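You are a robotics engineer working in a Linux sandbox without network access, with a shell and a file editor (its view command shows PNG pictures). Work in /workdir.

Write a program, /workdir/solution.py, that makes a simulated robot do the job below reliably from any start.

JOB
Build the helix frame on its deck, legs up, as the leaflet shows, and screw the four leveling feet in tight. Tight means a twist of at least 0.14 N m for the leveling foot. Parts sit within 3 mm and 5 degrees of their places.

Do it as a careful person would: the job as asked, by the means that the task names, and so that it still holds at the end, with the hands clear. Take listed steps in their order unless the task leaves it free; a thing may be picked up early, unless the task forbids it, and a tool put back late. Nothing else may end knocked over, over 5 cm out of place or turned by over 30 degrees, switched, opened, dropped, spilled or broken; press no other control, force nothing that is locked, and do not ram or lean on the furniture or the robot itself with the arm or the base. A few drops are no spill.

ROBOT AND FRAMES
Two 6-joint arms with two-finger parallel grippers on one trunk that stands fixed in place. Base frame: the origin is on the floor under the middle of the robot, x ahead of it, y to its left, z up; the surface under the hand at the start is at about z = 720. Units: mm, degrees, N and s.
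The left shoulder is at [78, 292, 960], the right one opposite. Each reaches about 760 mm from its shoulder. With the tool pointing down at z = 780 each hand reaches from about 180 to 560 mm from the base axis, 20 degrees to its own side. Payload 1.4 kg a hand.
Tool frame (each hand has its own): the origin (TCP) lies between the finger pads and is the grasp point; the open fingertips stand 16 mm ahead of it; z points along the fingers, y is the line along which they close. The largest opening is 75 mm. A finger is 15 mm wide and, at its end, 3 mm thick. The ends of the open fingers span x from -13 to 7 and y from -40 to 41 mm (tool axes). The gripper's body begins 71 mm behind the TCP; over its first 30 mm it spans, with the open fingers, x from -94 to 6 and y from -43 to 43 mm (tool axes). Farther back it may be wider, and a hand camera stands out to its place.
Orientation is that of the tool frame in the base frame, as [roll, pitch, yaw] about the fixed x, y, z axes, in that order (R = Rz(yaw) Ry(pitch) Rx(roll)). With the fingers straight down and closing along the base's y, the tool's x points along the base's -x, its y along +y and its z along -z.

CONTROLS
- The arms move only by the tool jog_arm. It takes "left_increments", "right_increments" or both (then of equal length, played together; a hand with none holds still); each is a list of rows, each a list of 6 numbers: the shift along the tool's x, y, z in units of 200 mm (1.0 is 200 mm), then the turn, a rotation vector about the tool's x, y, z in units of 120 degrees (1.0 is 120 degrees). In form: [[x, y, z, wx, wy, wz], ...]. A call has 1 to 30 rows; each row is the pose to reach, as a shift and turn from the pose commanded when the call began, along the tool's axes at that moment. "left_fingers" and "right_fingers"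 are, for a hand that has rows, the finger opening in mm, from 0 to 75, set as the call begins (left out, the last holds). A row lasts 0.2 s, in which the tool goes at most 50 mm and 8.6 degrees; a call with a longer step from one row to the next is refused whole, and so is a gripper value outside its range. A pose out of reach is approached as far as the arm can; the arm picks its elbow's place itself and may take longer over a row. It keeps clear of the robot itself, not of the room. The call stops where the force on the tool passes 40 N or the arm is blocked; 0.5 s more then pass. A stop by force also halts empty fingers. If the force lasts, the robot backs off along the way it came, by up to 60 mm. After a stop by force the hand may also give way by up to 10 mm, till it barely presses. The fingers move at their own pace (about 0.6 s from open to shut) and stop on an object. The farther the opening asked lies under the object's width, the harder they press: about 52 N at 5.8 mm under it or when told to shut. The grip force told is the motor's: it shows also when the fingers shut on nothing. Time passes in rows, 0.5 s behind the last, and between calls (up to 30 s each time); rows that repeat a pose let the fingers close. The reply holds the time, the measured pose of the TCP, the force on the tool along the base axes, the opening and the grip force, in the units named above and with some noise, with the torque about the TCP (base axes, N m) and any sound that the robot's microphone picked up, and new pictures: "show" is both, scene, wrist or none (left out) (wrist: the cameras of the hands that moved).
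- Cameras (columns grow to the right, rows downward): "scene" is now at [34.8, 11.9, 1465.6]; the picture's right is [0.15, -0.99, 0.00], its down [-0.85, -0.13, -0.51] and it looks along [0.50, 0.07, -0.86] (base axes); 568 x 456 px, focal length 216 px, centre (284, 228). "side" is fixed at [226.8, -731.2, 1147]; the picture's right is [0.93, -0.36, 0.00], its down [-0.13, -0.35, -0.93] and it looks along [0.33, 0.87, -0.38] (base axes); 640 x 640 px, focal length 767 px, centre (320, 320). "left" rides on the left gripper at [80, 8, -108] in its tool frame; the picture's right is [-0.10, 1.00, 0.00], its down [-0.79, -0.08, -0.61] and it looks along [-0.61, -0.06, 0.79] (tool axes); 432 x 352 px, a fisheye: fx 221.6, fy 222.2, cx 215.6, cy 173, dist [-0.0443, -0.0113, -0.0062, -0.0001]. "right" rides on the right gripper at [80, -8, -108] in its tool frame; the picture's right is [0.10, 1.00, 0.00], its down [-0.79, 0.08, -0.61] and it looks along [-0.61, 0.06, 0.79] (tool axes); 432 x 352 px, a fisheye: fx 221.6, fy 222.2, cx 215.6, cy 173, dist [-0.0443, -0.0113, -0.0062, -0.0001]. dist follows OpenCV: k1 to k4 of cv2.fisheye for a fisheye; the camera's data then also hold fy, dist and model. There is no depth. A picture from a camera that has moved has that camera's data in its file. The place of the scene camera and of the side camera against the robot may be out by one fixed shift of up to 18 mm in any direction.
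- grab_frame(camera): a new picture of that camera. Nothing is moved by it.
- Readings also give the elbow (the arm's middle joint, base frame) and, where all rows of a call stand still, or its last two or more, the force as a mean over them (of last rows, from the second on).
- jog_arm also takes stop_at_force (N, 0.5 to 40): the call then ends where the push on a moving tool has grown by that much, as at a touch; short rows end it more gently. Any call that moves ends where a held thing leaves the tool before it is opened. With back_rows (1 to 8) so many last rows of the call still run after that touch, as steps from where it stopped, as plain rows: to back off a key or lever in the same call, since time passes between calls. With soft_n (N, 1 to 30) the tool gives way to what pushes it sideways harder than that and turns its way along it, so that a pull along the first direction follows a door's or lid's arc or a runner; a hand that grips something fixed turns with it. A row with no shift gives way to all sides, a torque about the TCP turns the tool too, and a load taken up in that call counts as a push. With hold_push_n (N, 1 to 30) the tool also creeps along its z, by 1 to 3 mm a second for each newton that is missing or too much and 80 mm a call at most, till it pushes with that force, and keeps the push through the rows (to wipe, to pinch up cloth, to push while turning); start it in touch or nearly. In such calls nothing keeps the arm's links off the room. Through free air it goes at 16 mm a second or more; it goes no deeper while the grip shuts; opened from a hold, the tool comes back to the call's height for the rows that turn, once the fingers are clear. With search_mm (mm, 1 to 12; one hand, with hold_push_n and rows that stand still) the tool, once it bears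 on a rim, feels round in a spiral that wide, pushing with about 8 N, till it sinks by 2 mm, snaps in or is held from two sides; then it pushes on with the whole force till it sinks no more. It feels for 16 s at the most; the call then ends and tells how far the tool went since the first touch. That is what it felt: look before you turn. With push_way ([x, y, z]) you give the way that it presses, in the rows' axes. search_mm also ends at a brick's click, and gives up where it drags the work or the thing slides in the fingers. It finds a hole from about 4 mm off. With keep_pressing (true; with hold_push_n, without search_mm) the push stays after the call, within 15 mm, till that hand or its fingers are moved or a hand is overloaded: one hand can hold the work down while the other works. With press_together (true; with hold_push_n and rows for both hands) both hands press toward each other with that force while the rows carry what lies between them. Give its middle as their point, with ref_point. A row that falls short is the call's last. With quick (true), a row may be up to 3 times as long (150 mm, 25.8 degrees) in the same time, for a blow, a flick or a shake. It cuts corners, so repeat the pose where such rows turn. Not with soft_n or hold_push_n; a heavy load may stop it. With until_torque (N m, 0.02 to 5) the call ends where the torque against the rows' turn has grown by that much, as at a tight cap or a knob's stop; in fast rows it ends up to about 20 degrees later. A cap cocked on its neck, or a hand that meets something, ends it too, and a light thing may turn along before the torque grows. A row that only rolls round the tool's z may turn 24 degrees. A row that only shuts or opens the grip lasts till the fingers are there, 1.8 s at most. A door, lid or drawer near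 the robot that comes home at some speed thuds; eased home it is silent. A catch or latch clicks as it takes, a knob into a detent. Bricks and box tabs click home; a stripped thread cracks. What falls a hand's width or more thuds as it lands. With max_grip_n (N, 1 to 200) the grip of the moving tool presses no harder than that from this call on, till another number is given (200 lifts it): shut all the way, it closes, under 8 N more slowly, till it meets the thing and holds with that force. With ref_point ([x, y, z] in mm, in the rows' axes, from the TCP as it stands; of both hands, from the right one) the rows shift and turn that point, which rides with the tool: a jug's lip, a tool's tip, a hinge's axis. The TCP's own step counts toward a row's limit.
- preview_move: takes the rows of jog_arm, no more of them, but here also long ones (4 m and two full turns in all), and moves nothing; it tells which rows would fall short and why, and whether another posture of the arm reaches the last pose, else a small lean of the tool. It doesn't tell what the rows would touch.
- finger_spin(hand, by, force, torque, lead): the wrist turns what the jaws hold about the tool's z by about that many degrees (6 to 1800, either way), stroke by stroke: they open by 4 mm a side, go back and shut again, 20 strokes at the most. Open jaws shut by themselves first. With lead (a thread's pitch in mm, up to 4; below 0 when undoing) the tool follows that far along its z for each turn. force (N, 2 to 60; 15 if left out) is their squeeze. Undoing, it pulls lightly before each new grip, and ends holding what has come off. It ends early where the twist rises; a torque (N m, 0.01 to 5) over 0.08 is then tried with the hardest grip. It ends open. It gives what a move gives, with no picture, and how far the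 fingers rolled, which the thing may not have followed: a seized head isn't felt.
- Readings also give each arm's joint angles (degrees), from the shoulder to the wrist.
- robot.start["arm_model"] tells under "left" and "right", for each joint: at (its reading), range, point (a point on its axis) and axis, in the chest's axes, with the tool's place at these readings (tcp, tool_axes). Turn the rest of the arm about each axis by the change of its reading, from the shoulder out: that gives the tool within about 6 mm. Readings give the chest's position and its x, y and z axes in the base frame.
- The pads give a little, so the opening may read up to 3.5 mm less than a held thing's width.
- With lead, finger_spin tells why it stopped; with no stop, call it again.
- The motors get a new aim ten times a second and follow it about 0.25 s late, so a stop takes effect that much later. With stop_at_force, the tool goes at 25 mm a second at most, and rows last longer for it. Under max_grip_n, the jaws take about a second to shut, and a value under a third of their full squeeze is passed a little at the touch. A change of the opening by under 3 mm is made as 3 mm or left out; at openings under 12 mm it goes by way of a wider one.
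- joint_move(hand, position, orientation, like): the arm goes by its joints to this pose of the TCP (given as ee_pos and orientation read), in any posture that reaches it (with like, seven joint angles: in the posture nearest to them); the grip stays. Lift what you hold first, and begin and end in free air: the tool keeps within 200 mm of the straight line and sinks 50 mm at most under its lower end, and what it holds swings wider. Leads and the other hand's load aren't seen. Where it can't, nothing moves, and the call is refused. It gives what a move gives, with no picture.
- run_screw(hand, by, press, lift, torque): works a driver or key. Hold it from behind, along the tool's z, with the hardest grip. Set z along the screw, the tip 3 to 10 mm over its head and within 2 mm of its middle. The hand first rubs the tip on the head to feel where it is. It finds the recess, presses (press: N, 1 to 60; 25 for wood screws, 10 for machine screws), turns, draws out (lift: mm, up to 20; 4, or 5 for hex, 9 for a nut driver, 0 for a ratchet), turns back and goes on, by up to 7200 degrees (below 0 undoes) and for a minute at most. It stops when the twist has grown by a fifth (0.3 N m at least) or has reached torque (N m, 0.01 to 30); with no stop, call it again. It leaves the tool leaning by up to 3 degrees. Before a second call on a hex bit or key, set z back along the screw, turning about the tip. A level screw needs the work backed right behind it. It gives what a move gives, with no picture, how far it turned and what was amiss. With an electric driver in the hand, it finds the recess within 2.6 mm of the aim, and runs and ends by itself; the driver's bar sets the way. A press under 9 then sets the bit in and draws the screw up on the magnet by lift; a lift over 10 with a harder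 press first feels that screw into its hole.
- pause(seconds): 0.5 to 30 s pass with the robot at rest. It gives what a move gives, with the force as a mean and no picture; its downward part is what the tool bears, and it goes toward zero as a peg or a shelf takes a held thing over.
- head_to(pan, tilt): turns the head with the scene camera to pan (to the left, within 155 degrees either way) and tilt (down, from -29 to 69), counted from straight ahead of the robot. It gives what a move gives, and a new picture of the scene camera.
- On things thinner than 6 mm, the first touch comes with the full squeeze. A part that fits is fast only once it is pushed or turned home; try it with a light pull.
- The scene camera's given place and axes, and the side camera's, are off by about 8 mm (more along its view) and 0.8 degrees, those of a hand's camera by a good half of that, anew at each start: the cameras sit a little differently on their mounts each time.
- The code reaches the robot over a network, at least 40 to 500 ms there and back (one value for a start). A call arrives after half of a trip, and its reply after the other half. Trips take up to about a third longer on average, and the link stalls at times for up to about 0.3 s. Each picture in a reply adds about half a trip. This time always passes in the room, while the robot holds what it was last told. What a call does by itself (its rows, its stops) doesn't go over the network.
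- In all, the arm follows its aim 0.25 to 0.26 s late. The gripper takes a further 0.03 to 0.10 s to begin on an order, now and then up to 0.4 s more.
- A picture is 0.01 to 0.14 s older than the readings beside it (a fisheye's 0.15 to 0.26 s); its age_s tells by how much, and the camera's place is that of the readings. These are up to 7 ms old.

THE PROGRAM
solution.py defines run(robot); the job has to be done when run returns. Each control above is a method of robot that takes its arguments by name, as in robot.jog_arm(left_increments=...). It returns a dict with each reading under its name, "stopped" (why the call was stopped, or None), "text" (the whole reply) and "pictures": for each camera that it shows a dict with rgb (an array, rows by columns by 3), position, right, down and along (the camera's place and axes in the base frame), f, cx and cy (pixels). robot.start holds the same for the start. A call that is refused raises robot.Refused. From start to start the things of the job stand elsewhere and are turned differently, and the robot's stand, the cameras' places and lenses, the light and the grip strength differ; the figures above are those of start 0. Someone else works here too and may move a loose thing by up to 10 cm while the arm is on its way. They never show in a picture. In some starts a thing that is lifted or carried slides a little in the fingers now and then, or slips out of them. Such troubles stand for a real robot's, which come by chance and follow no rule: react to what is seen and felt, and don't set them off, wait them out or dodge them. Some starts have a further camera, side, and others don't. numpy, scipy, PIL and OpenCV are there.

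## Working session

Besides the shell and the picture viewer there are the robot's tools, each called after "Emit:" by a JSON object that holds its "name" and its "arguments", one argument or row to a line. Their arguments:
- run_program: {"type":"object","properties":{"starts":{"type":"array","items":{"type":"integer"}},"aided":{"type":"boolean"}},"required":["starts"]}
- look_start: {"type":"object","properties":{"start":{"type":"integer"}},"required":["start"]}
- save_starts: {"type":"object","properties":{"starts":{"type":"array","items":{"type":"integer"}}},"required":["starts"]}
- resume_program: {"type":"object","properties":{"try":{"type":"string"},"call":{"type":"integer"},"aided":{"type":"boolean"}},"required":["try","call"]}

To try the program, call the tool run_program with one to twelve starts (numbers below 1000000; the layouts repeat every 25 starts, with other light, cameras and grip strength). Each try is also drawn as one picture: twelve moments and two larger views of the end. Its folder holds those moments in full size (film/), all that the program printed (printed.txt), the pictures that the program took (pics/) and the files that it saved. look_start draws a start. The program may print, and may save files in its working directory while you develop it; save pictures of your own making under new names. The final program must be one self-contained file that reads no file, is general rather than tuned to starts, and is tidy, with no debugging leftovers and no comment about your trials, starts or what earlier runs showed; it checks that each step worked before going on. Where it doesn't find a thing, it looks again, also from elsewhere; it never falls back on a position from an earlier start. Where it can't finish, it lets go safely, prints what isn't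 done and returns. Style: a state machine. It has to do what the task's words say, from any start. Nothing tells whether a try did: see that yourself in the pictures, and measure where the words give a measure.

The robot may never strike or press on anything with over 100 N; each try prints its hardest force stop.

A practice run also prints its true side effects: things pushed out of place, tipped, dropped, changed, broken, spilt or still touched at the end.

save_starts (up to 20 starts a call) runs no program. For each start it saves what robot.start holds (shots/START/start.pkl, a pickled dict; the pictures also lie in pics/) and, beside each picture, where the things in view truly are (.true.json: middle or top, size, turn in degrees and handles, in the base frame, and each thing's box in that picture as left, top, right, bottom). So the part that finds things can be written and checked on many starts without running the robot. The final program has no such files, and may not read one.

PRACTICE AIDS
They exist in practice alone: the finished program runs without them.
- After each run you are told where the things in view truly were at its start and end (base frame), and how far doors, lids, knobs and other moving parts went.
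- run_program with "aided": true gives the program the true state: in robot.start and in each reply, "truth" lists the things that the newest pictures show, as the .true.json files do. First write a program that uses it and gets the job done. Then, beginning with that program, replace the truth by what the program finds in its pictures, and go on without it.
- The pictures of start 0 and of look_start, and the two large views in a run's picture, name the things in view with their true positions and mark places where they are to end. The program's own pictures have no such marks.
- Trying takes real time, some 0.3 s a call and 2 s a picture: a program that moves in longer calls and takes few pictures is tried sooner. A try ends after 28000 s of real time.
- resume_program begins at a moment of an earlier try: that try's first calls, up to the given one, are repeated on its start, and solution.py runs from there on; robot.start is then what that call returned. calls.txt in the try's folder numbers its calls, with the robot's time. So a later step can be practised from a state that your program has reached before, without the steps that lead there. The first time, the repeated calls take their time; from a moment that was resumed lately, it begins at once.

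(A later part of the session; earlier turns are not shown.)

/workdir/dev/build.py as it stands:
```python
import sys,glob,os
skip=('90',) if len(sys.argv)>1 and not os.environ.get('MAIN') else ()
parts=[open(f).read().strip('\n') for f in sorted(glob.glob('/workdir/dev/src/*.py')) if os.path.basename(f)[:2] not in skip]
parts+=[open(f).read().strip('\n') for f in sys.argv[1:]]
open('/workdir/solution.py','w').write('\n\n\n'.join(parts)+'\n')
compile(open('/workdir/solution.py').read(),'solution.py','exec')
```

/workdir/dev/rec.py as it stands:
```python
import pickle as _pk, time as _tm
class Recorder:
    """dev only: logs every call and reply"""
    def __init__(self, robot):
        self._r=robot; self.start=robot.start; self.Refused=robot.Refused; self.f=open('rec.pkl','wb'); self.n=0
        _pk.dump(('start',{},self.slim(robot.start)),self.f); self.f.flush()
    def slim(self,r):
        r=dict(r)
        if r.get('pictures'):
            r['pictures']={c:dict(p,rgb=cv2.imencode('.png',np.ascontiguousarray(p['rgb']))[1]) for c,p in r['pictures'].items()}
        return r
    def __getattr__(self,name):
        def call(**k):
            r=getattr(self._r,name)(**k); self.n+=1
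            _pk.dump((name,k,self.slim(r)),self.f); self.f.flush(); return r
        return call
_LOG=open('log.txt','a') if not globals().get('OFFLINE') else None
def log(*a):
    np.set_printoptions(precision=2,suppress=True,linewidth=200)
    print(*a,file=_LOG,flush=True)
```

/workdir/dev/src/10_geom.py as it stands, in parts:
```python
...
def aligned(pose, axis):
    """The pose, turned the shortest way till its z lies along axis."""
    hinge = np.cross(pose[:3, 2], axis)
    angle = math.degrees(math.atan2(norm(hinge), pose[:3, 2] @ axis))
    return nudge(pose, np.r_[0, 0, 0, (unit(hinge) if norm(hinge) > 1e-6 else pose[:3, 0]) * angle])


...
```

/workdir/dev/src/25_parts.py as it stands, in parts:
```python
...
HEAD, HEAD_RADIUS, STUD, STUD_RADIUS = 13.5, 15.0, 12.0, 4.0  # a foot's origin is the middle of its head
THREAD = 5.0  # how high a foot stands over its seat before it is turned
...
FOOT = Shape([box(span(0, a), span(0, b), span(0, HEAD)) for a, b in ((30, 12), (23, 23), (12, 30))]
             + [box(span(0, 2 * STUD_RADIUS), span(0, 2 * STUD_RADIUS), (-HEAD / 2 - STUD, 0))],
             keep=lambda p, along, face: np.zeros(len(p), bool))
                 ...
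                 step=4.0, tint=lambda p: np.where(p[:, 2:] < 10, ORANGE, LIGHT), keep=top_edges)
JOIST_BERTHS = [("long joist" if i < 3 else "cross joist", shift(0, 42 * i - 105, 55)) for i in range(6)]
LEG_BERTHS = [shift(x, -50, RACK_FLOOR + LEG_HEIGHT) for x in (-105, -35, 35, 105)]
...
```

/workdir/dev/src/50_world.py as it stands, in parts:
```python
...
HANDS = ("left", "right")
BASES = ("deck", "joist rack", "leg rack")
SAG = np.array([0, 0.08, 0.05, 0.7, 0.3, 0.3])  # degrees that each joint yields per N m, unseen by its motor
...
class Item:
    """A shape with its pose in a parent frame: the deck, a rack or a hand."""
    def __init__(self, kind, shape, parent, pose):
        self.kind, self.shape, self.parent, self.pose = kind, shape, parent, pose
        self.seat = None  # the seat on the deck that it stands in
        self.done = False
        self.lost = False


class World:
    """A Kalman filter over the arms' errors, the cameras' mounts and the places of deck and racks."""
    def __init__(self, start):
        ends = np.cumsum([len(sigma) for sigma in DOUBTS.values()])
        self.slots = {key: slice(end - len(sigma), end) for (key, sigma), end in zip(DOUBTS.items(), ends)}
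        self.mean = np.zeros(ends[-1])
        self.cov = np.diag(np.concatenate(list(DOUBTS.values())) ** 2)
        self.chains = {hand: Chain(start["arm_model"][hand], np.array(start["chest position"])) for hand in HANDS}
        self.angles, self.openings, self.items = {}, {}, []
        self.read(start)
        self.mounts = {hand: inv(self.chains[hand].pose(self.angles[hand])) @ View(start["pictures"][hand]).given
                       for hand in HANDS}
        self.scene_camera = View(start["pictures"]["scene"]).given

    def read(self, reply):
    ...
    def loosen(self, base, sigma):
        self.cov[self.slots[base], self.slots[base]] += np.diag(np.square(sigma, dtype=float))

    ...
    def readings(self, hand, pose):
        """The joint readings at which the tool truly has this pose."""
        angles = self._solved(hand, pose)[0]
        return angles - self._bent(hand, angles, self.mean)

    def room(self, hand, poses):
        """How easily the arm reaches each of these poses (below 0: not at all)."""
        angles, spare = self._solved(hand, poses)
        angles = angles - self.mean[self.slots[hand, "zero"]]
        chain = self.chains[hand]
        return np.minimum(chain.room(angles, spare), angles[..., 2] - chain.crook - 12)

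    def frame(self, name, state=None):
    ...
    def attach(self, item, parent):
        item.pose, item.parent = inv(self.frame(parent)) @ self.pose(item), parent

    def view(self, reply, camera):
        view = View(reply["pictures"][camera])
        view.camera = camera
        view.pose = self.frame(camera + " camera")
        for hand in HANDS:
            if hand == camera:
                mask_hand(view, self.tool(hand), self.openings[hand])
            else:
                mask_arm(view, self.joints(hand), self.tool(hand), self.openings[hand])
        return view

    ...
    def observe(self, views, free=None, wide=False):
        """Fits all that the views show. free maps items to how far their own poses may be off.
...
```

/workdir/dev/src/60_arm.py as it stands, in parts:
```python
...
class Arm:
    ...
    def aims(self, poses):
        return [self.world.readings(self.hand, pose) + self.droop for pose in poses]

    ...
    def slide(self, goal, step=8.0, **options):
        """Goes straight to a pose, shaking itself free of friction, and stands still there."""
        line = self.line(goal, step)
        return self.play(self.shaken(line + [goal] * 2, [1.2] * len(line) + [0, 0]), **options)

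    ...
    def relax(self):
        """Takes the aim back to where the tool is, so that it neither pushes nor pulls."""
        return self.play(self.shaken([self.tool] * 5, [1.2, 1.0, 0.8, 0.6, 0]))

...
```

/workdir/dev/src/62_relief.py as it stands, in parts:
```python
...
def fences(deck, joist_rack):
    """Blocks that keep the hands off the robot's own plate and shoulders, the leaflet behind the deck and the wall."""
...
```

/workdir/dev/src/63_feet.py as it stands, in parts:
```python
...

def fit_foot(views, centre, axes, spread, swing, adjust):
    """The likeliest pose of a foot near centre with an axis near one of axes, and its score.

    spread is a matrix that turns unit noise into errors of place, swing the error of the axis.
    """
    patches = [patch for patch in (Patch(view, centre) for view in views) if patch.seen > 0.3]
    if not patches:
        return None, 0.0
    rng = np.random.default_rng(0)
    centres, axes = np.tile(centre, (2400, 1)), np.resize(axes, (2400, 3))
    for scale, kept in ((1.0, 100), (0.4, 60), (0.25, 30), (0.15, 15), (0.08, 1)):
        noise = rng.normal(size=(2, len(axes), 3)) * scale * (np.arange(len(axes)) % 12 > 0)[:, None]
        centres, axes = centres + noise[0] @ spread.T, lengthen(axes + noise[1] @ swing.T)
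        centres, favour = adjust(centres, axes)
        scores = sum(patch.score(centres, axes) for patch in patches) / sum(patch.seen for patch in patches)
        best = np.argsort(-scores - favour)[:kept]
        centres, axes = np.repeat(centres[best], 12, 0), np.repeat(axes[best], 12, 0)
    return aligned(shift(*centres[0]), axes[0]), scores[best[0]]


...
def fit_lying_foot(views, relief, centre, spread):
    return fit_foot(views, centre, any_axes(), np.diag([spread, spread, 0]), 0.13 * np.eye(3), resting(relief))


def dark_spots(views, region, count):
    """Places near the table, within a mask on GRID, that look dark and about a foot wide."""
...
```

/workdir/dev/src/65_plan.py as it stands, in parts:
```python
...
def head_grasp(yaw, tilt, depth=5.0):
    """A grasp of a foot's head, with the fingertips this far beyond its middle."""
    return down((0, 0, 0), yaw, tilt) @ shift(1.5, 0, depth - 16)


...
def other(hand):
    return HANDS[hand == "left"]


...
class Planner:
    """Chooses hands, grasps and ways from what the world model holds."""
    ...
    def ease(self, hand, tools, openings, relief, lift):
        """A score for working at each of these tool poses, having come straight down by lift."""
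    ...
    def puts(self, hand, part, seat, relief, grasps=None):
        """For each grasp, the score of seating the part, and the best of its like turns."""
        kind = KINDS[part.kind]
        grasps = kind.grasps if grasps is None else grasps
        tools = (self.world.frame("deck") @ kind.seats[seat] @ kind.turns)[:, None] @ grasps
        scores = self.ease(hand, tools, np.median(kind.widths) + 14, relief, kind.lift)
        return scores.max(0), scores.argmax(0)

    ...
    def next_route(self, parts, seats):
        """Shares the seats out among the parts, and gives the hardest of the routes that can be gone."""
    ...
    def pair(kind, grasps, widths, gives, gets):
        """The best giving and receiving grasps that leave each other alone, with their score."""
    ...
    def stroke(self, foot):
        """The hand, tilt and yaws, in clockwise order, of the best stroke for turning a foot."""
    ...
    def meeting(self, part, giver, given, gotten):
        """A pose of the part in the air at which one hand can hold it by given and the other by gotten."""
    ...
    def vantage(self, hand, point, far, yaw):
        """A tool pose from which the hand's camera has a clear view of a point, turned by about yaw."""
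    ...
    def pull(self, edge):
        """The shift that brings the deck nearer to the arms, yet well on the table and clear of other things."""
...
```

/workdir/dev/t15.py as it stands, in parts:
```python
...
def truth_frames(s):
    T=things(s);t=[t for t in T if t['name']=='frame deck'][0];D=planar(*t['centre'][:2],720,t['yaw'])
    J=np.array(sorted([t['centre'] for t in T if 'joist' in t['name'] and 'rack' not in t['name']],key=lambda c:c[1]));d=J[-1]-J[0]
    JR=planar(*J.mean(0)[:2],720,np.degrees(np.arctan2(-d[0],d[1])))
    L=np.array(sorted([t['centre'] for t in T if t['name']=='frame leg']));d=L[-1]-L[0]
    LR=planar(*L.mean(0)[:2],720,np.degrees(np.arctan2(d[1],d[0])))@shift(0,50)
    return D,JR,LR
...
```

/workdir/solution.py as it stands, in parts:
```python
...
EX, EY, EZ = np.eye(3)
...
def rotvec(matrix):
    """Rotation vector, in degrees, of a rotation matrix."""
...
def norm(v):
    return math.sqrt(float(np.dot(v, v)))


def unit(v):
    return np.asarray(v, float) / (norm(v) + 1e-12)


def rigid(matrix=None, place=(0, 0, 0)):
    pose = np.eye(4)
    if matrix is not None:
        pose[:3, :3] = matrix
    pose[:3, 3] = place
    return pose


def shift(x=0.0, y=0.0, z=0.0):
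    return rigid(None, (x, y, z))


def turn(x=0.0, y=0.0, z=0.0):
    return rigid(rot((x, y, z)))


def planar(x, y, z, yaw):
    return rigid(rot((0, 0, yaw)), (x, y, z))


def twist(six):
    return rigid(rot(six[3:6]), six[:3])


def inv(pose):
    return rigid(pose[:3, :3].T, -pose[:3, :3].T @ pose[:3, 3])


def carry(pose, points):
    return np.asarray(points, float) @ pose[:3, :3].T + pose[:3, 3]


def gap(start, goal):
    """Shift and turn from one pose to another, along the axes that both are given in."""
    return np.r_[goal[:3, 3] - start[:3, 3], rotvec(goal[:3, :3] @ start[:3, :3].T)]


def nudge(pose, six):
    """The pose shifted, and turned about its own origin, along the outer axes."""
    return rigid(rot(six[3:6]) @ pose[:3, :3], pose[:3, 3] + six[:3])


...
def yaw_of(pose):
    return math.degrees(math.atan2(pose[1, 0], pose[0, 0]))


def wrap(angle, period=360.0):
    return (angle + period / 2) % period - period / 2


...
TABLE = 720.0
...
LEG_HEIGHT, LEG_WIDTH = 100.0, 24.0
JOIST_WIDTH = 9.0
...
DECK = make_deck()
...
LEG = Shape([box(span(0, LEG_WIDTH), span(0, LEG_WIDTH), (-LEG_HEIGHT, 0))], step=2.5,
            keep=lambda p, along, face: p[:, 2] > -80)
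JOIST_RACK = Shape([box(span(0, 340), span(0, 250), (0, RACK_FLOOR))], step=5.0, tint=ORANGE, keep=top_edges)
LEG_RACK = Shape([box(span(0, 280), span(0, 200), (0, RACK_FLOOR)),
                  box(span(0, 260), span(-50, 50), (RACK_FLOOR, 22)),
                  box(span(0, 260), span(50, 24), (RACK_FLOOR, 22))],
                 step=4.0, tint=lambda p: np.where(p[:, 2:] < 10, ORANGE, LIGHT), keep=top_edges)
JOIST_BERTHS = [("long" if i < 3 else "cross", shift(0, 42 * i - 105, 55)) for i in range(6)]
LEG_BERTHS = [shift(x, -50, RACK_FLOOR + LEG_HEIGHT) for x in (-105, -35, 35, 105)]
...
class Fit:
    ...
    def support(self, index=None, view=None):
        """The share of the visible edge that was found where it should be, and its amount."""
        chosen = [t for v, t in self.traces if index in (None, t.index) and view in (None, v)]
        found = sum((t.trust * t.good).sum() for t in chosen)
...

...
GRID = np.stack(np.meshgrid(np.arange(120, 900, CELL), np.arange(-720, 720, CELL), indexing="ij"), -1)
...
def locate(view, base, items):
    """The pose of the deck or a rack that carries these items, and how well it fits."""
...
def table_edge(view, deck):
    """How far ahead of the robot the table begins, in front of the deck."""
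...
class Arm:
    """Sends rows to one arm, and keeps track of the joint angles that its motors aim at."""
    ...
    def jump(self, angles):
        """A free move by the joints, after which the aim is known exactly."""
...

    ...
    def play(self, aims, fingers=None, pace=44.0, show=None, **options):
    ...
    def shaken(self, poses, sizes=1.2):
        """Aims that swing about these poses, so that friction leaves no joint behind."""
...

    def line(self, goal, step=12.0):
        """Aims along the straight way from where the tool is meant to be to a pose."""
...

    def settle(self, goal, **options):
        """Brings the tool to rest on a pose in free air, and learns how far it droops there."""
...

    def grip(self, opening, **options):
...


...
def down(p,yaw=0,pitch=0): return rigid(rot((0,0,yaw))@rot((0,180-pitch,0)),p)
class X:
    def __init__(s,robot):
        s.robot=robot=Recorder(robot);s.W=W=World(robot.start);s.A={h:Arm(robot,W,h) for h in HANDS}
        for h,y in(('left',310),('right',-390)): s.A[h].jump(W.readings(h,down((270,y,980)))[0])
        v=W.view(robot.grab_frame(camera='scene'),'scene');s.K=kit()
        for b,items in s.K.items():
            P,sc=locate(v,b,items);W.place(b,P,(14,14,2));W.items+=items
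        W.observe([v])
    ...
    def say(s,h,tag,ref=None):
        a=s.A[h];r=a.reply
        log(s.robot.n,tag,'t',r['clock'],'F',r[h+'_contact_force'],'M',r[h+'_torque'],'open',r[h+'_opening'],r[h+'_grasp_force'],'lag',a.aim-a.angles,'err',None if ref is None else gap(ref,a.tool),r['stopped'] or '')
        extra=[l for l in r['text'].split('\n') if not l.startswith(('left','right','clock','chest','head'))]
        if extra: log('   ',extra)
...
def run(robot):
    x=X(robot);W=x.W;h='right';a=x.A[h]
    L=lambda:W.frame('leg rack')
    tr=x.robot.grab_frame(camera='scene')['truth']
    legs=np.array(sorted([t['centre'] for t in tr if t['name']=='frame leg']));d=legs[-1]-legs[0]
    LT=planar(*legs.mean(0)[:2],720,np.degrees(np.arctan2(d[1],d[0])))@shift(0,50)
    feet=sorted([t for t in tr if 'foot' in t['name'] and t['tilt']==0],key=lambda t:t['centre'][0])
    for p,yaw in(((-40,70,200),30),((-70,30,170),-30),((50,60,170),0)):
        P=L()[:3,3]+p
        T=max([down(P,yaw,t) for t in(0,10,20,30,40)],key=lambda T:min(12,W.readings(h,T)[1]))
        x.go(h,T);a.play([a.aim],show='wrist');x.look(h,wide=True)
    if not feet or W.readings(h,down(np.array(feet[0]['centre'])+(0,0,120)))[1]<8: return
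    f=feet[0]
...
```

```bash
cd /workdir/dev; cat > src/90_job.py <<'EOF'
# ---------------------------------------------------------------- the job

PARKS = {"left": down((270, 310, 980)), "right": down((270, -390, 980))}
IN_BERTH = {"long joist": (3, 0.6, 0.3, 0.5, 0.1, 0.3), "cross joist": (3, 0.6, 0.3, 0.5, 0.1, 0.3),
            "leg": (1.5, 1.5, 0.3, 1, 1, 1.5)}
IN_SEAT = {"long joist": (1.5, 1.5, 2.5, 1, 1, 0.5), "cross joist": (1.5, 1.5, 2.5, 1, 1, 0.5),
           "leg": (1.5, 1.5, 2.5, 1, 1, 1.5)}
BEARINGS = {"long joist": [(-60, 0, -47), (60, 0, -47)], "cross joist": [(-105, 0, -40), (105, 0, -40)],
            "leg": [(0, 0, -LEG_HEIGHT)], "foot": [(0, 0, -HEAD / 2 - STUD)]}
TURNS = 1440.0  # degrees that a foot takes to run down its thread
SNUG, TIGHT = 0.17, 0.36  # N m as read, which includes the wrist's friction


def ledges(name, seat):
    """The heights over its seat at which a part may catch on its way down, with the offset that gets it past each."""
    outward = np.sign(KINDS[name].seats[seat][:3, 3]) * (1, 1, 0)
    if name == "long joist":
        return [(32, 3.5 * outward)] * bool(outward.any()) + [(7, 0 * outward)]
    if name == "cross joist":
        return [(40, 0.7 * outward), (32, 0.7 * outward), (20, 0 * outward)]
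    if name == "leg":
        return [(40, -2.5 * outward), (32, 1.0 * outward)]
    return [(7, 0 * outward)]


class Job:
    """A state machine: each state is a method that returns the next one."""

    def __init__(self, robot):
        self.robot, self.world = robot, World(robot.start)
        self.planner = Planner(self.world)
        self.arms = {hand: Arm(robot, self.world, hand) for hand in HANDS}
        self.route, self.edge, self.like = None, None, np.eye(4)
        self.feet_seen = False
        self.setbacks = collections.Counter()
        self.world.items = [
            Item("deck", DECK, "deck", np.eye(4)), Item("rack", JOIST_RACK, "joist rack", np.eye(4)),
            Item("rack", LEG_RACK, "leg rack", np.eye(4)), *(Item("leg", LEG, "leg rack", berth) for berth in LEG_BERTHS),
            *(Item(name, KINDS[name].shape, "joist rack", berth) for name, berth in JOIST_BERTHS)]

    def run(self):
        state = self.begin
        while state:
            try:
                state = state()
            except self.robot.Refused as refusal:
                state = self.again(f"a move was refused ({refusal})", self.recover)

    def again(self, trouble, state):
        """Notes a setback, and goes on with state unless there have been too many since the last success."""
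        print(trouble)
        self.setbacks["lately"] += 1
        return state if self.setbacks["lately"] <= 12 else self.give_up

    # ------------------------------------------------------------ helpers

    def parts(self, name):
        return [item for item in self.world.items if item.kind == name]

    def travel(self, hand, goal, opening=None, show=False):
        arm = self.arms[hand]
        stops = [stop + arm.droop for stop in self.planner.way(hand, goal, opening or arm.opening)]
        arm.play([*np.repeat(stops, 2, axis=0), stops[-1]], fingers=opening, show=show)
        if not arm.sure or abs(arm.aim - arm.angles).max() > 2.5:
            arm.jump(stops[-1])

    def park(self, hand):
        if norm(gap(self.arms[hand].tool, PARKS[hand])[:3]) > 50:
            self.travel(hand, PARKS[hand])

    def view(self, camera):
        pictures = (self.arms[camera].reply.pop("pictures", None) if camera in HANDS else None) or {}
        return self.world.view({"pictures": pictures} if camera in pictures else self.robot.grab_frame(camera=camera), camera)

    def look(self, hand, free=None, wide=False, scene=False):
        free = {item: np.array(sigma, float) for item, sigma in (free or {}).items()}
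        return self.world.observe([self.view(camera) for camera in [hand] + ["scene"] * scene], free, wide)

    def look_from(self, hand, point, far, yaw, free=None, wide=False):
        self.travel(hand, self.planner.vantage(hand, point, far, yaw), None if self.world.held(hand) else 75, True)
        return self.look(hand, free, wide)

    def move_foot(self, foot, pose):
        """Gives a foot a new place and axis; how it is turned about the axis is kept."""
        foot.pose = inv(self.world.frame(foot.parent)) @ rigid(aligned(self.world.pose(foot), pose[:3, 2])[:3, :3], pose[:3, 3])

    def refit_foot(self, foot, views, shifts, swing):
        """Fits a foot near where it is thought to be; shifts and swing are its errors in its parent's frame."""
        pose, axes = self.world.pose(foot), self.world.frame(foot.parent)[:3, :3]
        found, score = fit_foot(views, pose[:3, 3], pose[:3, 2], axes * shifts, axes * np.radians(swing),
                                near(pose, axes * shifts, max(swing)))
        if score > 0.7:
            self.move_foot(foot, found)
        return score > 0.7

    def sight(self, hand, part, wide=False):
        """Looks at a part that is to be taken, and tells whether it is still there."""
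        if part.kind != "foot":
            fit = self.look(hand, {part: (IN_BERTH if part.seat is None else IN_SEAT)[part.kind]}, wide)
            return fit.sound and fit.share[part] > 0.45
        fit = self.look(hand, wide=wide)
        if part.seat is not None:
            return self.refit_foot(part, fit.views, (2, 2, 2), (2, 2, 2))
        part.views = part.views[-2:] + fit.views
        relief, centre = self.planner.relief([part]), self.world.pose(part)[:3, 3]
        if fit_lying_foot(fit.views, relief, centre, 3)[1] < 0.7:
            return False
        self.move_foot(part, fit_lying_foot(part.views, relief, centre, 3)[0])
        return True

    def clasp(self, hand, part, grasp):
        """Shuts the fingers on a part, and tells whether they hold it."""
        arm, kind = self.arms[hand], KINDS[part.kind]
        arm.grip(0, max_grip_n=45 if part.kind == "foot" else 200)
        if not -3.5 < arm.opening - kind.widths[grasp] < 2.5:
            return False
        self.world.attach(part, hand)
        off = inv(kind.grasps[grasp]) @ inv(part.pose)
        part.pose = inv(kind.grasps[grasp] @ twist(np.r_[off[:3, 3], rotvec(off[:3, :3])] * (1, 0, 1, 0, 1, 0)))
        part.seat, part.width = None, arm.opening
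        return True

    def holds(self, part):
        return abs(self.arms[part.parent].opening - part.width) < 3

    def check_hold(self, part, slack):
        """Measures how a part lies in the fingers, in which it may have slid by about slack mm."""
        hand = part.parent
        if part.kind == "foot":
            leg = self.leg_in(self.route.stop)
            fit = self.look(hand, {leg: IN_BERTH["leg"]})
            self.refit_foot(part, fit.views, (slack / 3, 0.2, slack / 3), (slack / 2, 0.3, slack / 2))
            return fit.sound
        across = abs(part.pose[1, :3])
        sigma = np.r_[0.1 + slack * (1 - across), 0.1 + 0.6 * slack * across]
        return self.look(hand, {part: sigma}, slack > 3, slack > 3).sound

    def leg_in(self, seat):
        return next(leg for leg in self.parts("leg") if leg.seat == seat)

    def seat_pose(self, part, seat):
        """Where a part is to be, in the deck's frame."""
        pose = KINDS[part.kind].seats[seat] @ self.like
        if part.kind == "foot":
            pose[:2, 3] = self.leg_in(seat).pose[:2, 3]
        return pose

    def misfit(self, part, seat):
        """How far the points on which a part bears are from their places, along the deck's axes."""
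        pose = inv(self.world.frame("deck")) @ self.world.pose(part)
        return carry(pose, BEARINGS[part.kind]) - carry(self.seat_pose(part, seat), BEARINGS[part.kind])

    # ------------------------------------------------------------ finding things

    def begin(self):
        for hand, arm in self.arms.items():
            arm.jump(self.world.readings(hand, PARKS[hand]))
        return self.survey

    def survey(self):
        """Finds the deck and both racks, first from the head and then from each hand."""
        world = self.world
        for hand in HANDS:
            self.park(hand)
        view = self.view("scene")
        for base in BASES:
            pose, score = locate(view, base, [item for item in world.items if item.parent == base and not item.lost])
            print(base, score)
            if score < 0.3:
                return self.again(f"the {base} is not in sight", self.turn_head)
            if base == "deck" and abs(wrap(yaw_of(pose) - yaw_of(world.frame(base)))) > 90:
                pose = pose @ turn(z=180)
            world.place(base, pose, (14, 14, 2))
        world.observe([view])
        if self.edge is None:
            self.edge = table_edge(view, world.frame("deck"))
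            self.planner.fences = fences(world.frame("deck"), world.frame("joist rack"))
        for hand, base, offset, yaw in (("left", "deck", (-40, 110, 20), 0), ("left", "joist rack", (-40, -60, 40), 0),
                                        ("right", "deck", (-40, -130, 20), 0)):
            if not self.look_from(hand, world.frame(base)[:3, 3] + offset, 300, yaw, wide=True).sound:
                return self.again(f"the {hand} hand doesn't see the {base} where the head does", self.turn_head)
            if base == "joist rack":
                self.park(hand)
        self.feet_seen = False
        return self.find_feet

    def turn_head(self):
        pan, tilt = self.robot.start["head pan, tilt"]
        side = (-1) ** self.setbacks["lately"]
        self.world.read(self.robot.head_to(pan=pan + 12 * side, tilt=min(tilt + 5 * side, 68)))
        return self.survey

    def find_feet(self):
        """Looks over the leg rack and round it for the feet that are not yet in their legs."""
        world = self.world
        world.items = [item for item in world.items if item.kind != "foot" or item.seat is not None]
        self.park("left")
        views = [self.look_from("right", carry(world.frame("leg rack"), (x, y, 15)), 270, yaw, wide=True).views[0]
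                 for x, y, yaw in ((-80, 50, 25), (70, 70, 20), (60, 20, -25), (-70, 30, -25))]
        spots = carry(inv(world.frame("leg rack")), np.dstack([GRID, np.full(GRID.shape[:2], TABLE)]))
        relief = self.planner.relief()
        found = [fit_lying_foot(views, relief, spot, 5)
                 for spot in dark_spots(views, (abs(spots[..., :2] - (0, 30)) < (240, 200)).all(-1), 14)]
        for pose, score in sorted(found, key=lambda entry: -entry[1]):
            if score > 0.75 and len(self.parts("foot")) < 4 and all(
                    norm(gap(pose, world.pose(foot))[:3]) > 22 for foot in self.parts("foot")):
                world.items.append(Item("foot", FOOT, "leg rack", inv(world.frame("leg rack")) @ pose))
                world.items[-1].views = views
        self.feet_seen = all(leg.done for leg in self.parts("leg"))
        return self.choose if any(item.done for item in world.items) else self.draw_deck

    # ------------------------------------------------------------ building

    def draw_deck(self):
        """Pulls the deck by one of its brackets to where the arms reach all of it."""
        world, planner = self.world, self.planner
        way, relief = planner.pull(self.edge), planner.relief()
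        if norm(way) < 25:
            return self.choose
        grasps = np.array([down((i * x, j * y, 38), yaw + flip, tilt) for i in (1, -1) for j in (1, -1)
                           for x, y, yaw in ((101, 86, 90), (116, 71, 0)) for flip in (0, 180) for tilt in range(-20, 41, 10)])
        tools = world.frame("deck") @ grasps
        scores = {hand: np.minimum(planner.ease(hand, tools, 28, relief, 50), world.room(hand, shift(*way) @ tools))
                  - 0.02 * tools[:, 0, 3] + 8 * -tools[:, 2, 2] for hand in HANDS}
        hand = max(HANDS, key=lambda side: scores[side].max())
        arm, grasp = self.arms[hand], grasps[scores[hand].argmax()]
        self.park(other(hand))
        self.travel(hand, shift(z=50) @ world.frame("deck") @ grasp, 28, True)
        if not self.look(hand, wide=True).sound:
            return self.again("the deck is not where it was", self.survey)
        arm.settle(world.frame("deck") @ grasp)
        arm.grip(0, max_grip_n=200)
        if abs(arm.opening - JOIST_WIDTH) < 3:
            start, hold = arm.tool, inv(arm.tool) @ world.frame("deck")
            lever = (start[:3, 3] - world.frame("deck")[:3, 3])[1]
            goal = nudge(start, np.r_[way + 12 * unit(way), 0, 0, -0.022 * lever])
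            arm.play(arm.shaken(arm.line(goal, 5), 1.0))
            arm.relax()
            world.place("deck", arm.tool @ hold, (5, 5, 1.5))
        arm.grip(28)
        arm.slide(shift(z=70) @ arm.tool, show=True)
        if not self.look(hand, wide=True).sound:
            return self.again("the deck is not where it was pulled to", self.survey)
        if norm(planner.pull(self.edge)) > 35:
            self.setbacks["pulls"] += 1
            return self.draw_deck if self.setbacks["pulls"] < 3 else self.choose
        return self.choose

    def choose(self):
        """Picks the next part, in the leaflet's order, and plans its route."""
        for name, kind in KINDS.items():
            seats = [seat for seat in range(len(kind.seats)) if not any(p.done and p.seat == seat for p in self.parts(name))]
            if seats:
                break
        else:
            return self.finish
        if name == "foot" and not self.feet_seen:
            return self.find_feet
        parts = [part for part in self.parts(name) if not part.done and not part.lost]
        if self.route and self.route.part in parts and self.route.part.seat not in (None, self.route.seat):
            parts, seats = [self.route.part], [self.route.seat]
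        self.route = self.planner.next_route(parts, seats) if parts else None
        if self.route is None:
            self.feet_seen = False
            return self.again(f"no {name} can be taken", self.survey)
        return self.take

    def take(self):
        world, route = self.world, self.route
        hand, part, kind = route.hand, route.part, KINDS[route.part.kind]
        arm, planned = self.arms[hand], world.pose(part) @ kind.grasps[route.grasp]

        def goal():
            return world.pose(part) @ kind.grasps[route.grasp]

        self.park(other(hand))
        self.travel(hand, shift(z=kind.lift) @ planned, kind.openings[route.grasp], True)
        if not self.sight(hand, part):
            return self.again(f"the {part.kind} is not where it was", self.survey)
        if max(map(norm, gap(planned, goal()).reshape(2, 3))) > 9:
            return self.choose
        arm.settle(goal(), show=True)
        if part.kind == "foot":
            self.look(hand)
        else:
            self.sight(hand, part)
        if norm(gap(arm.tool, goal())[:3]) > 1.8:
            arm.settle(goal())
        if norm(gap(arm.tool, goal())[:3]) > 4.5 or not self.clasp(hand, part, route.grasp):
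            arm.grip(kind.openings[route.grasp])
            arm.slide(shift(z=kind.lift) @ arm.tool)
            return self.again(f"the fingers missed the {part.kind}", self.choose)
        arm.slide(shift(z=kind.lift) @ arm.tool, 6)
        return self.hand_over if route.passed else self.bring

    def hand_over(self):
        world, route, part = self.world, self.route, self.route.part
        kind, giver = KINDS[part.kind], part.parent
        taker = other(giver)
        arm, given = self.arms[taker], inv(part.pose)
        gets = self.planner.puts(taker, part, route.stop, self.planner.relief())[0] - kind.costs
        _, _, grasp = self.planner.pair(kind, given[None], [part.width], np.zeros(1), gets)
        place = None if grasp is None else self.planner.meeting(part, giver, given, kind.grasps[grasp])
        if place is None:
            return self.again(f"the {part.kind} can't be handed over", self.give_up)
        self.travel(giver, place @ given)
        self.arms[giver].settle(place @ given)
        if not self.holds(part):
            return self.dropped

        def goal(back):
            return world.pose(part) @ kind.grasps[grasp] @ shift(z=-back)

        opening = kind.openings[grasp] + 10
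        self.travel(taker, goal(STAND_OFF), opening, True)
        for back, slack in ((32 if part.kind != "foot" else 16, 7), (0, 2)):
            if part.kind == "foot":
                seen = self.refit_foot(part, [self.view(taker)], [slack] * 3, [slack] * 3)
            else:
                fit = self.look(taker, {part: np.array([1, 1, 1, 0.3, 0.3, 0.3]) * slack}, slack > 3, slack > 3)
                seen = fit.share[part] > 0.45
            if not seen:
                self.park(taker)
                return self.again(f"the other hand doesn't see the {part.kind}", self.hand_over)
            arm.settle(goal(back), show=back > 0)
        if not self.clasp(taker, part, grasp):
            arm.grip(opening)
            arm.slide(goal(STAND_OFF))
            self.park(taker)
            return self.again(f"the other hand missed the {part.kind}", self.hand_over)
        self.arms[giver].grip(self.arms[giver].opening + 18)
        self.arms[giver].slide(self.arms[giver].tool @ shift(z=-STAND_OFF))
        self.park(giver)
        return self.bring

    def bring(self):
        """Carries the part to just over its seat, and measures how it lies in the fingers."""
        world, route, part = self.world, self.route, self.route.part
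        hand, kind = part.parent, KINDS[part.kind]
        if not self.holds(part):
            return self.dropped
        score, like = self.planner.puts(hand, part, route.stop, self.planner.relief(), inv(part.pose)[None])
        if score[0] < NEVER / 2:
            return self.again(f"the {part.kind} can't be seated as it lies in the fingers", self.hand_over)
        self.like, before = kind.turns[like[0]], part.pose
        self.travel(hand, shift(z=kind.lift) @ world.frame("deck") @ self.seat_pose(part, route.stop) @ inv(part.pose), show=True)
        if not self.holds(part):
            return self.dropped
        if not self.check_hold(part, 6):
            return self.again("the deck is not where it was", self.survey)
        if max(map(norm, gap(before, part.pose).reshape(2, 3))) > 6:
            return self.again(f"the {part.kind} has slid in the fingers", self.bring)
        return self.seat

    def seat(self):
        """Lowers the part, feeling its way past each ledge on which it may catch."""
        world, part, seat = self.world, self.route.part, self.route.stop
        arm, kind, steps = self.arms[part.parent], KINDS[part.kind], ledges(part.kind, seat)

        def tool(offset, height, yaw=0.0):
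            return world.frame("deck") @ shift(*offset + height * EZ) @ self.seat_pose(part, seat) @ turn(z=yaw) @ inv(part.pose)

        def height():
            return self.misfit(part, seat)[:, 2].max()

        def shake(poses):
            poses = poses + poses[-1:] * (len(poses) % 2)
            arm.play(arm.shaken(poses + poses[-1:], [1.6] * len(poses) + [0]))

        arm.settle(tool(steps[0][1], steps[0][0] + 10), show=True)
        self.check_hold(part, 1)
        for level, offset in steps:
            if height() > level + 12:
                arm.settle(tool(offset, level + 9), show=True)
                self.look(arm.hand)
            top = min(height(), level + 5)
            if top > level - 4.3:
                shake([tool(offset, h) for h in np.arange(top, level - 8.1, -1.1)])
            for wide in (1.0, 1.5):
                if height() > level - 4.3:
                    turns = zip(np.linspace(2, 5, 23) * wide, np.arange(23) * 0.8 + 2 * wide)
                    shake([tool(offset + radius * np.array([math.cos(a), math.sin(a), 0]), level - 3.5, (wide - 0.5) * math.sin(2.3 * a))
                           for radius, a in turns] + [tool(offset, h) for h in np.linspace(level - 4, level - 8, 5)])
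            if height() > level - 4.3:
                break
        else:
            shake(arm.line(tool(np.zeros(3), -7), 2.5))
        world.loosen("deck", (1.5, 1.5, 0.4))
        self.look(arm.hand)
        if height() < 2.5 and self.holds(part):
            return self.let_go
        arm.slide(shift(z=kind.lift - height()) @ arm.tool, 4)
        return self.again(f"the {part.kind} didn't go home", self.bring)

    def let_go(self):
        """Opens the fingers, draws back and checks that the part stands in its seat."""
        world, route, part = self.world, self.route, self.route.part
        arm, kind = self.arms[part.parent], KINDS[part.kind]
        arm.relax()
        arm.grip(part.width + 16)
        part.parent, part.pose, part.seat = "deck", self.seat_pose(part, route.stop), route.stop
        arm.slide(shift(z=kind.lift) @ arm.tool, show=True)
        world.loosen("deck", (1, 1, 0.3))
        if not self.sight(arm.hand, part):
            return self.again(f"the {part.kind} isn't seen in its seat", self.survey)
        if abs(self.misfit(part, route.stop)).max() > 3.5:
            return self.again(f"the {part.kind} isn't home", self.choose)
        if part.kind != "leg":
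            part.pose = self.seat_pose(part, route.stop)
        if route.stop != route.seat:
            return self.choose
        return self.screw if part.kind == "foot" else self.tick

    def tick(self):
        self.route.part.done, self.setbacks["lately"] = True, 0
        print(f"{self.route.part.kind} {self.route.seat + 1} is in place")
        return self.choose

    def screw(self):
        """Turns a foot down with a light grip that slips when it is snug, then tightens it with a hard one."""
        world, foot = self.world, self.route.part
        leg, (hand, tilt, yaws) = self.leg_in(foot.seat), self.planner.stroke(foot)
        arm, turned, snug = self.arms[hand], 0.0, False

        def tool(yaw, rise=0.0):
            height = HEAD / 2 + THREAD * max(0.0, 1 - turned / TURNS) + 0.085 * tilt + rise
            return shift(*world.pose(leg)[:3, 3] + height * EZ) @ head_grasp(yaw, tilt, 2.5)

        def sweep(first, last, rise):
            return arm.led([tool(yaw, rise) for yaw in np.linspace(first, last, 3 + int(abs(last - first) / 16))])[1:]

        def torque():
            return arm.torque(world.pose(leg)[:3, 3])

        self.park(other(hand))
        yaw = yaws[0]
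        self.travel(hand, tool(yaw, 40), 50, True)
        self.look(hand, {leg: IN_BERTH["leg"]})
        arm.settle(tool(yaw, 6))
        while turned < 2 * TURNS:
            start = yaws[len(yaws) // 3] if snug else yaws[0]
            arm.play(sweep(yaw, start, 3) + arm.shaken([tool(start)] * 9, [*np.linspace(1.5, 0.6, 8), 0]), show=True, quick=True)
            world.loosen("deck", (1, 1, 0.3))
            self.look(hand, {leg: np.array(IN_BERTH["leg"]) / 2})
            if norm(gap(arm.tool, tool(start))[:3]) > 2.2:
                arm.settle(tool(start))
            arm.grip(0, max_grip_n=55 if snug else 15)
            if abs(arm.opening - 2 * HEAD_RADIUS + 1) > 3:
                break
            held = 0
            for yaw in np.arange(start - 2.5, max(start - 45, yaws[-1]), -2.5) if snug else ():
                arm.play(arm.aims([tool(yaw, -2)]))
                held = held + 1 + (torque() > 1.4 * TIGHT) if torque() > TIGHT else 0
                if held > 1:
                    break
            for first, yaw in () if snug else ((start, yaws[len(yaws) // 2]), (yaws[len(yaws) // 2], yaws[-1])):
                arm.play(sweep(first, yaw, -2), quick=True)
                if torque() > SNUG + 0.003 * tilt:
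                    break
            turned, snug = turned + start - yaw, not snug and torque() > SNUG + 0.003 * tilt
            arm.play(arm.shaken([shift(z=1.5) @ arm.tool] * 3, [1, 1, 0]), fingers=50)
            if held > 1:
                arm.slide(shift(z=45) @ arm.tool, show=True)
                foot.pose = shift(z=-THREAD) @ self.seat_pose(foot, foot.seat)
                self.sight(hand, foot)
                if self.misfit(foot, foot.seat)[0, 2] < 2.8 - THREAD:
                    return self.tick
                return self.again("the foot is stiff, but not down", self.screw)
        arm.grip(50)
        arm.slide(shift(z=45) @ arm.tool)
        return self.again("the foot didn't tighten", self.choose)

    # ------------------------------------------------------------ mishaps and the end

    def dropped(self):
        part = self.route.part
        self.world.attach(part, "deck")
        part.lost = True
        return self.again(f"the {part.kind} has slipped out of the fingers", self.give_up)

    def recover(self):
        return self.give_up

    def give_up(self):
        return self.finish

    def finish(self):
        for hand in HANDS:
            self.park(hand)
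        missing = {name: len(kind.seats) - sum(part.done for part in self.parts(name)) for name, kind in KINDS.items()}
        undone = ", ".join(f"{count} x {name}" for name, count in missing.items() if count)
        print(f"not done: {undone}" if undone else "the frame is built and its feet are tight")


def run(robot):
    Job(robot).run()
EOF
cat >> src/63_feet.py <<'EOF'


def near(pose, spread, swing):
    """Favours feet that are close to a pose."""
    def keep(centres, axes):
        off = ((centres - pose[:3, 3]) @ np.linalg.inv(spread).T) ** 2
        return centres, -0.012 * (off.sum(1) + ((axes - pose[:3, 2]) ** 2).sum(1) / math.radians(swing) ** 2)
    return keep
EOF
python3 - <<'EOF'
p='src/50_world.py';s=open(p).read()
s=s.replace('''        self.done = False
        self.lost = False
''','''        self.width = 0.0  # the opening at which the fingers took it
        self.views = []
        self.done = self.lost = False
''')
s=s.replace('''        view.camera = camera
''','''        view.camera = camera
        if camera == "scene":
            self.scene_camera = view.given
''')
open(p,'w').write(s)
EOF
cat > spy.py <<'EOF'
# dev only: logging wrappers
import sys as _sys, traceback as _tb
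_J=[None]
def _n(): return getattr(_J[0].robot,'n',0)
def _f(a): return '['+' '.join(f'{v:.1f}' for v in np.ravel(a))+']'
_NAMES={'long joist':'long joist','cross joist':'cross joist','leg':'frame leg','foot':'leveling foot'}
_MID={'long joist':-23.5,'cross joist':-20,'leg':-50,'foot':-6}
_TR={}
def _truth(part):
    """error of the estimate against the truth, relative to the deck"""
    tr=_TR.get('last');dk=_TR.get('deck')
    if not tr or not dk or part.kind not in _NAMES: return ''
    W=_J[0].world;D=planar(*dk['centre'][:2],720,dk['yaw']);E=W.frame('deck')
    if abs(wrap(yaw_of(D)-yaw_of(E)))>90: D=D@turn(z=180)
    P=D@inv(E)@W.pose(part);c=carry(P,(0,0,_MID[part.kind]))
    ts=[t for t in tr if t['name']==_NAMES[part.kind]]
    if not ts: return 'T none'
    t=min(ts,key=lambda t:norm(c-t['centre']))
    return f"T est-true {_f(c-t['centre'])} z{t['centre'][2]:.0f} tilt {t['tilt']}/{np.degrees(np.arccos(np.clip(P[2,2],-1,1))):.0f}"
class Recorder2(Recorder):
    def __getattr__(self,name):
        c=Recorder.__getattr__(self,name)
        def call(**k):
            r=c(**k)
            if r.get('truth') and r.get('pictures'):
                _TR['last']=r['truth']
                for t in r['truth']:
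                    if t['name']=='frame deck': _TR['deck']=t
            if 'clock' in r: _TR['clock']=r['clock']
            extra=[l for l in r.get('text','').split('\n') if l and not l.startswith(('left','right','clock','chest','head'))]
            if name!='grab_frame' and (extra or r.get('stopped')): log(self.n,'  !',name,r.get('stopped'),str(extra)[:300])
            return r
        return call
def _wrap_state(name):
    o=getattr(Job,name)
    def f(self):
        r=self.route;log(_n(),f"== {name} t={_TR.get('clock',0):.0f}",'' if r is None or name in('choose','survey') else f'{r.part.kind} {r.hand} seat {r.seat} stop {r.stop} passed {r.passed} score {r.score:.1f} grasp {_f(KINDS[r.part.kind].grasps[r.grasp][:3,2:].T)}' if name=='take' else '')
        return o(self)
    f.__name__=name;setattr(Job,name,f)
for _s in STATES_LOGGED if 'STATES_LOGGED' in globals() else 'survey turn_head find_feet draw_deck choose take hand_over bring seat let_go screw dropped recover give_up finish search set_down inspect'.split():
    if hasattr(Job,_s): _wrap_state(_s)
_oo=World.observe
def _observe(self,views,free=None,wide=False):
    h=views[0].camera;b=inv(self.frame('deck'))@self.frame(h+' camera');old={i:i.pose for i in free or {}}
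    f=_oo(self,views,free,wide)
    log(_n(),'look',h[0],'+'*(len(views)-1),'ok' if f.sound else 'UNSOUND','%.2f/%d'%f.support(view=0),'inn',_f(gap(b,inv(self.frame('deck'))@self.frame(h+' camera'))),
        *[f'| {i.kind} {f.share[i]:.2f}/{f.amount[i]:.0f} d{_f(gap(np.eye(4),inv(old[i])@i.pose))} {_truth(i)}' for i in free or {}])
    return f
World.observe=_observe
_om=Job.move_foot
def _move_foot(self,foot,pose):
    b=self.world.pose(foot);_om(self,foot,pose);log(_n(),'  foot moved',_f(gap(b,self.world.pose(foot))),_truth(foot))
Job.move_foot=_move_foot
_of=fit_foot
def fit_foot(*a):
    p,s=_of(*a);log('    fit_foot',len(a[0]),'%.2f'%s,'' if p is None else _f(p[:3,2:].T));return p,s
_omi=Job.misfit;_LM=[None]
def _misfit(self,part,seat):
    m=_omi(self,part,seat)
    if _LM[0]!=(_n(),_f(m)):
        _LM[0]=(_n(),_f(m));log(_n(),'  misfit',_f(m),'F',_f(self.arms[part.parent].reply[part.parent+'_contact_force']) if part.parent in HANDS else '')
    return m
Job.misfit=_misfit
_oc=Job.clasp
def _clasp(self,hand,part,grasp):
    e=gap(self.world.pose(part)@KINDS[part.kind].grasps[grasp],self.arms[hand].tool);ok=_oc(self,hand,part,grasp);log(_n(),'  clasp',ok,self.arms[hand].opening,'err',_f(e));return ok
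Job.clasp=_clasp
_ot=Arm.torque;_LT=[None]
def _torque(self,point):
    t=_ot(self,point)
    if _LT[0]!=_n(): _LT[0]=_n();log(_n(),'  torque %.2f'%t,'lag6 %.1f'%(self.aim-self.angles)[5],'F',_f(self.reply[self.hand+'_contact_force']),self.opening)
    return t
Arm.torque=_torque
_ost=Planner.stroke
def _stroke(self,foot):
    r=_ost(self,foot);log('  stroke',r[0],r[1],r[2][0],r[2][-1]);return r
Planner.stroke=_stroke
_op=Planner.pull
def _pull(self,edge):
    r=_op(self,edge);log('  pull',edge,_f(self.world.frame('deck')[:2,3]),'%.1f'%yaw_of(self.world.frame('deck')),_f(r));return r
Planner.pull=_pull
_print=print
def print(*a):
    log(_n(),'PRINT',*a);s=' '.join(map(str,a))
    if not s.endswith('in place') and not s.startswith(BASES): _print(s[:90])
_oi=Job.__init__
def _init(self,robot): _J[0]=self;_oi(self,robot)
Job.__init__=_init
def run(robot):
    try: Job(Recorder2(robot) if not globals().get('OFFLINE') else robot).run()
    except Exception as e:
        if globals().get('OFFLINE'): raise
        log(_tb.format_exc());_print('CRASH',repr(e)[:150])
EOF
cat > mk.sh <<'EOF'
cd /workdir/dev; MAIN=1 python3 build.py rec.py spy.py "$@"
EOF
sh mk.sh; python3 -m pyflakes ../solution.py 2>/dev/null | head
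```

```text
(no output)
```

```bash
cd /workdir/dev; wc -l src/*.py *.py | tail -50; cat mk.sh; cat build.py
```

```text
   121 src/10_geom.py
   103 src/20_shape.py
   125 src/25_parts.py
   247 src/30_view.py
    77 src/40_kin.py
   207 src/50_world.py
    70 src/55_survey.py
   122 src/60_arm.py
    31 src/62_relief.py
   136 src/63_feet.py
   254 src/65_plan.py
   496 src/90_job.py
     6 build.py
    25 cam0.py
    39 devlib.py
    33 dims.py
    57 exp1.py
    37 exp2.py
    21 exp3.py
    25 exp4.py
    29 exp5.py
    39 exp6.py
    59 exp7.py
    51 expbase.py
    27 kin.py
    19 kin0.py
    20 rec.py
    26 replay.py
    93 spy.py
    18 t1.py
    11 t10.py
    13 t11.py
    16 t12.py
    17 t13.py
    12 t14.py
    41 t15.py
     6 t16.py
    21 t17.py
    25 t18.py
    19 t19.py
     8 t2.py
    22 t3.py
    29 t4.py
    11 t5.py
    21 t6.py
    25 t7.py
    58 t8.py
    28 t9.py
  2996 total
cd /workdir/dev; MAIN=1 python3 build.py rec.py spy.py "$@"
import sys,glob,os
skip=('90',) if len(sys.argv)>1 and not os.environ.get('MAIN') else ()
parts=[open(f).read().strip('\n') for f in sorted(glob.glob('/workdir/dev/src/*.py')) if os.path.basename(f)[:2] not in skip]
parts+=[open(f).read().strip('\n') for f in sys.argv[1:]]
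open('/workdir/solution.py','w').write('\n\n\n'.join(parts)+'\n')
compile(open('/workdir/solution.py').read(),'solution.py','exec')
```

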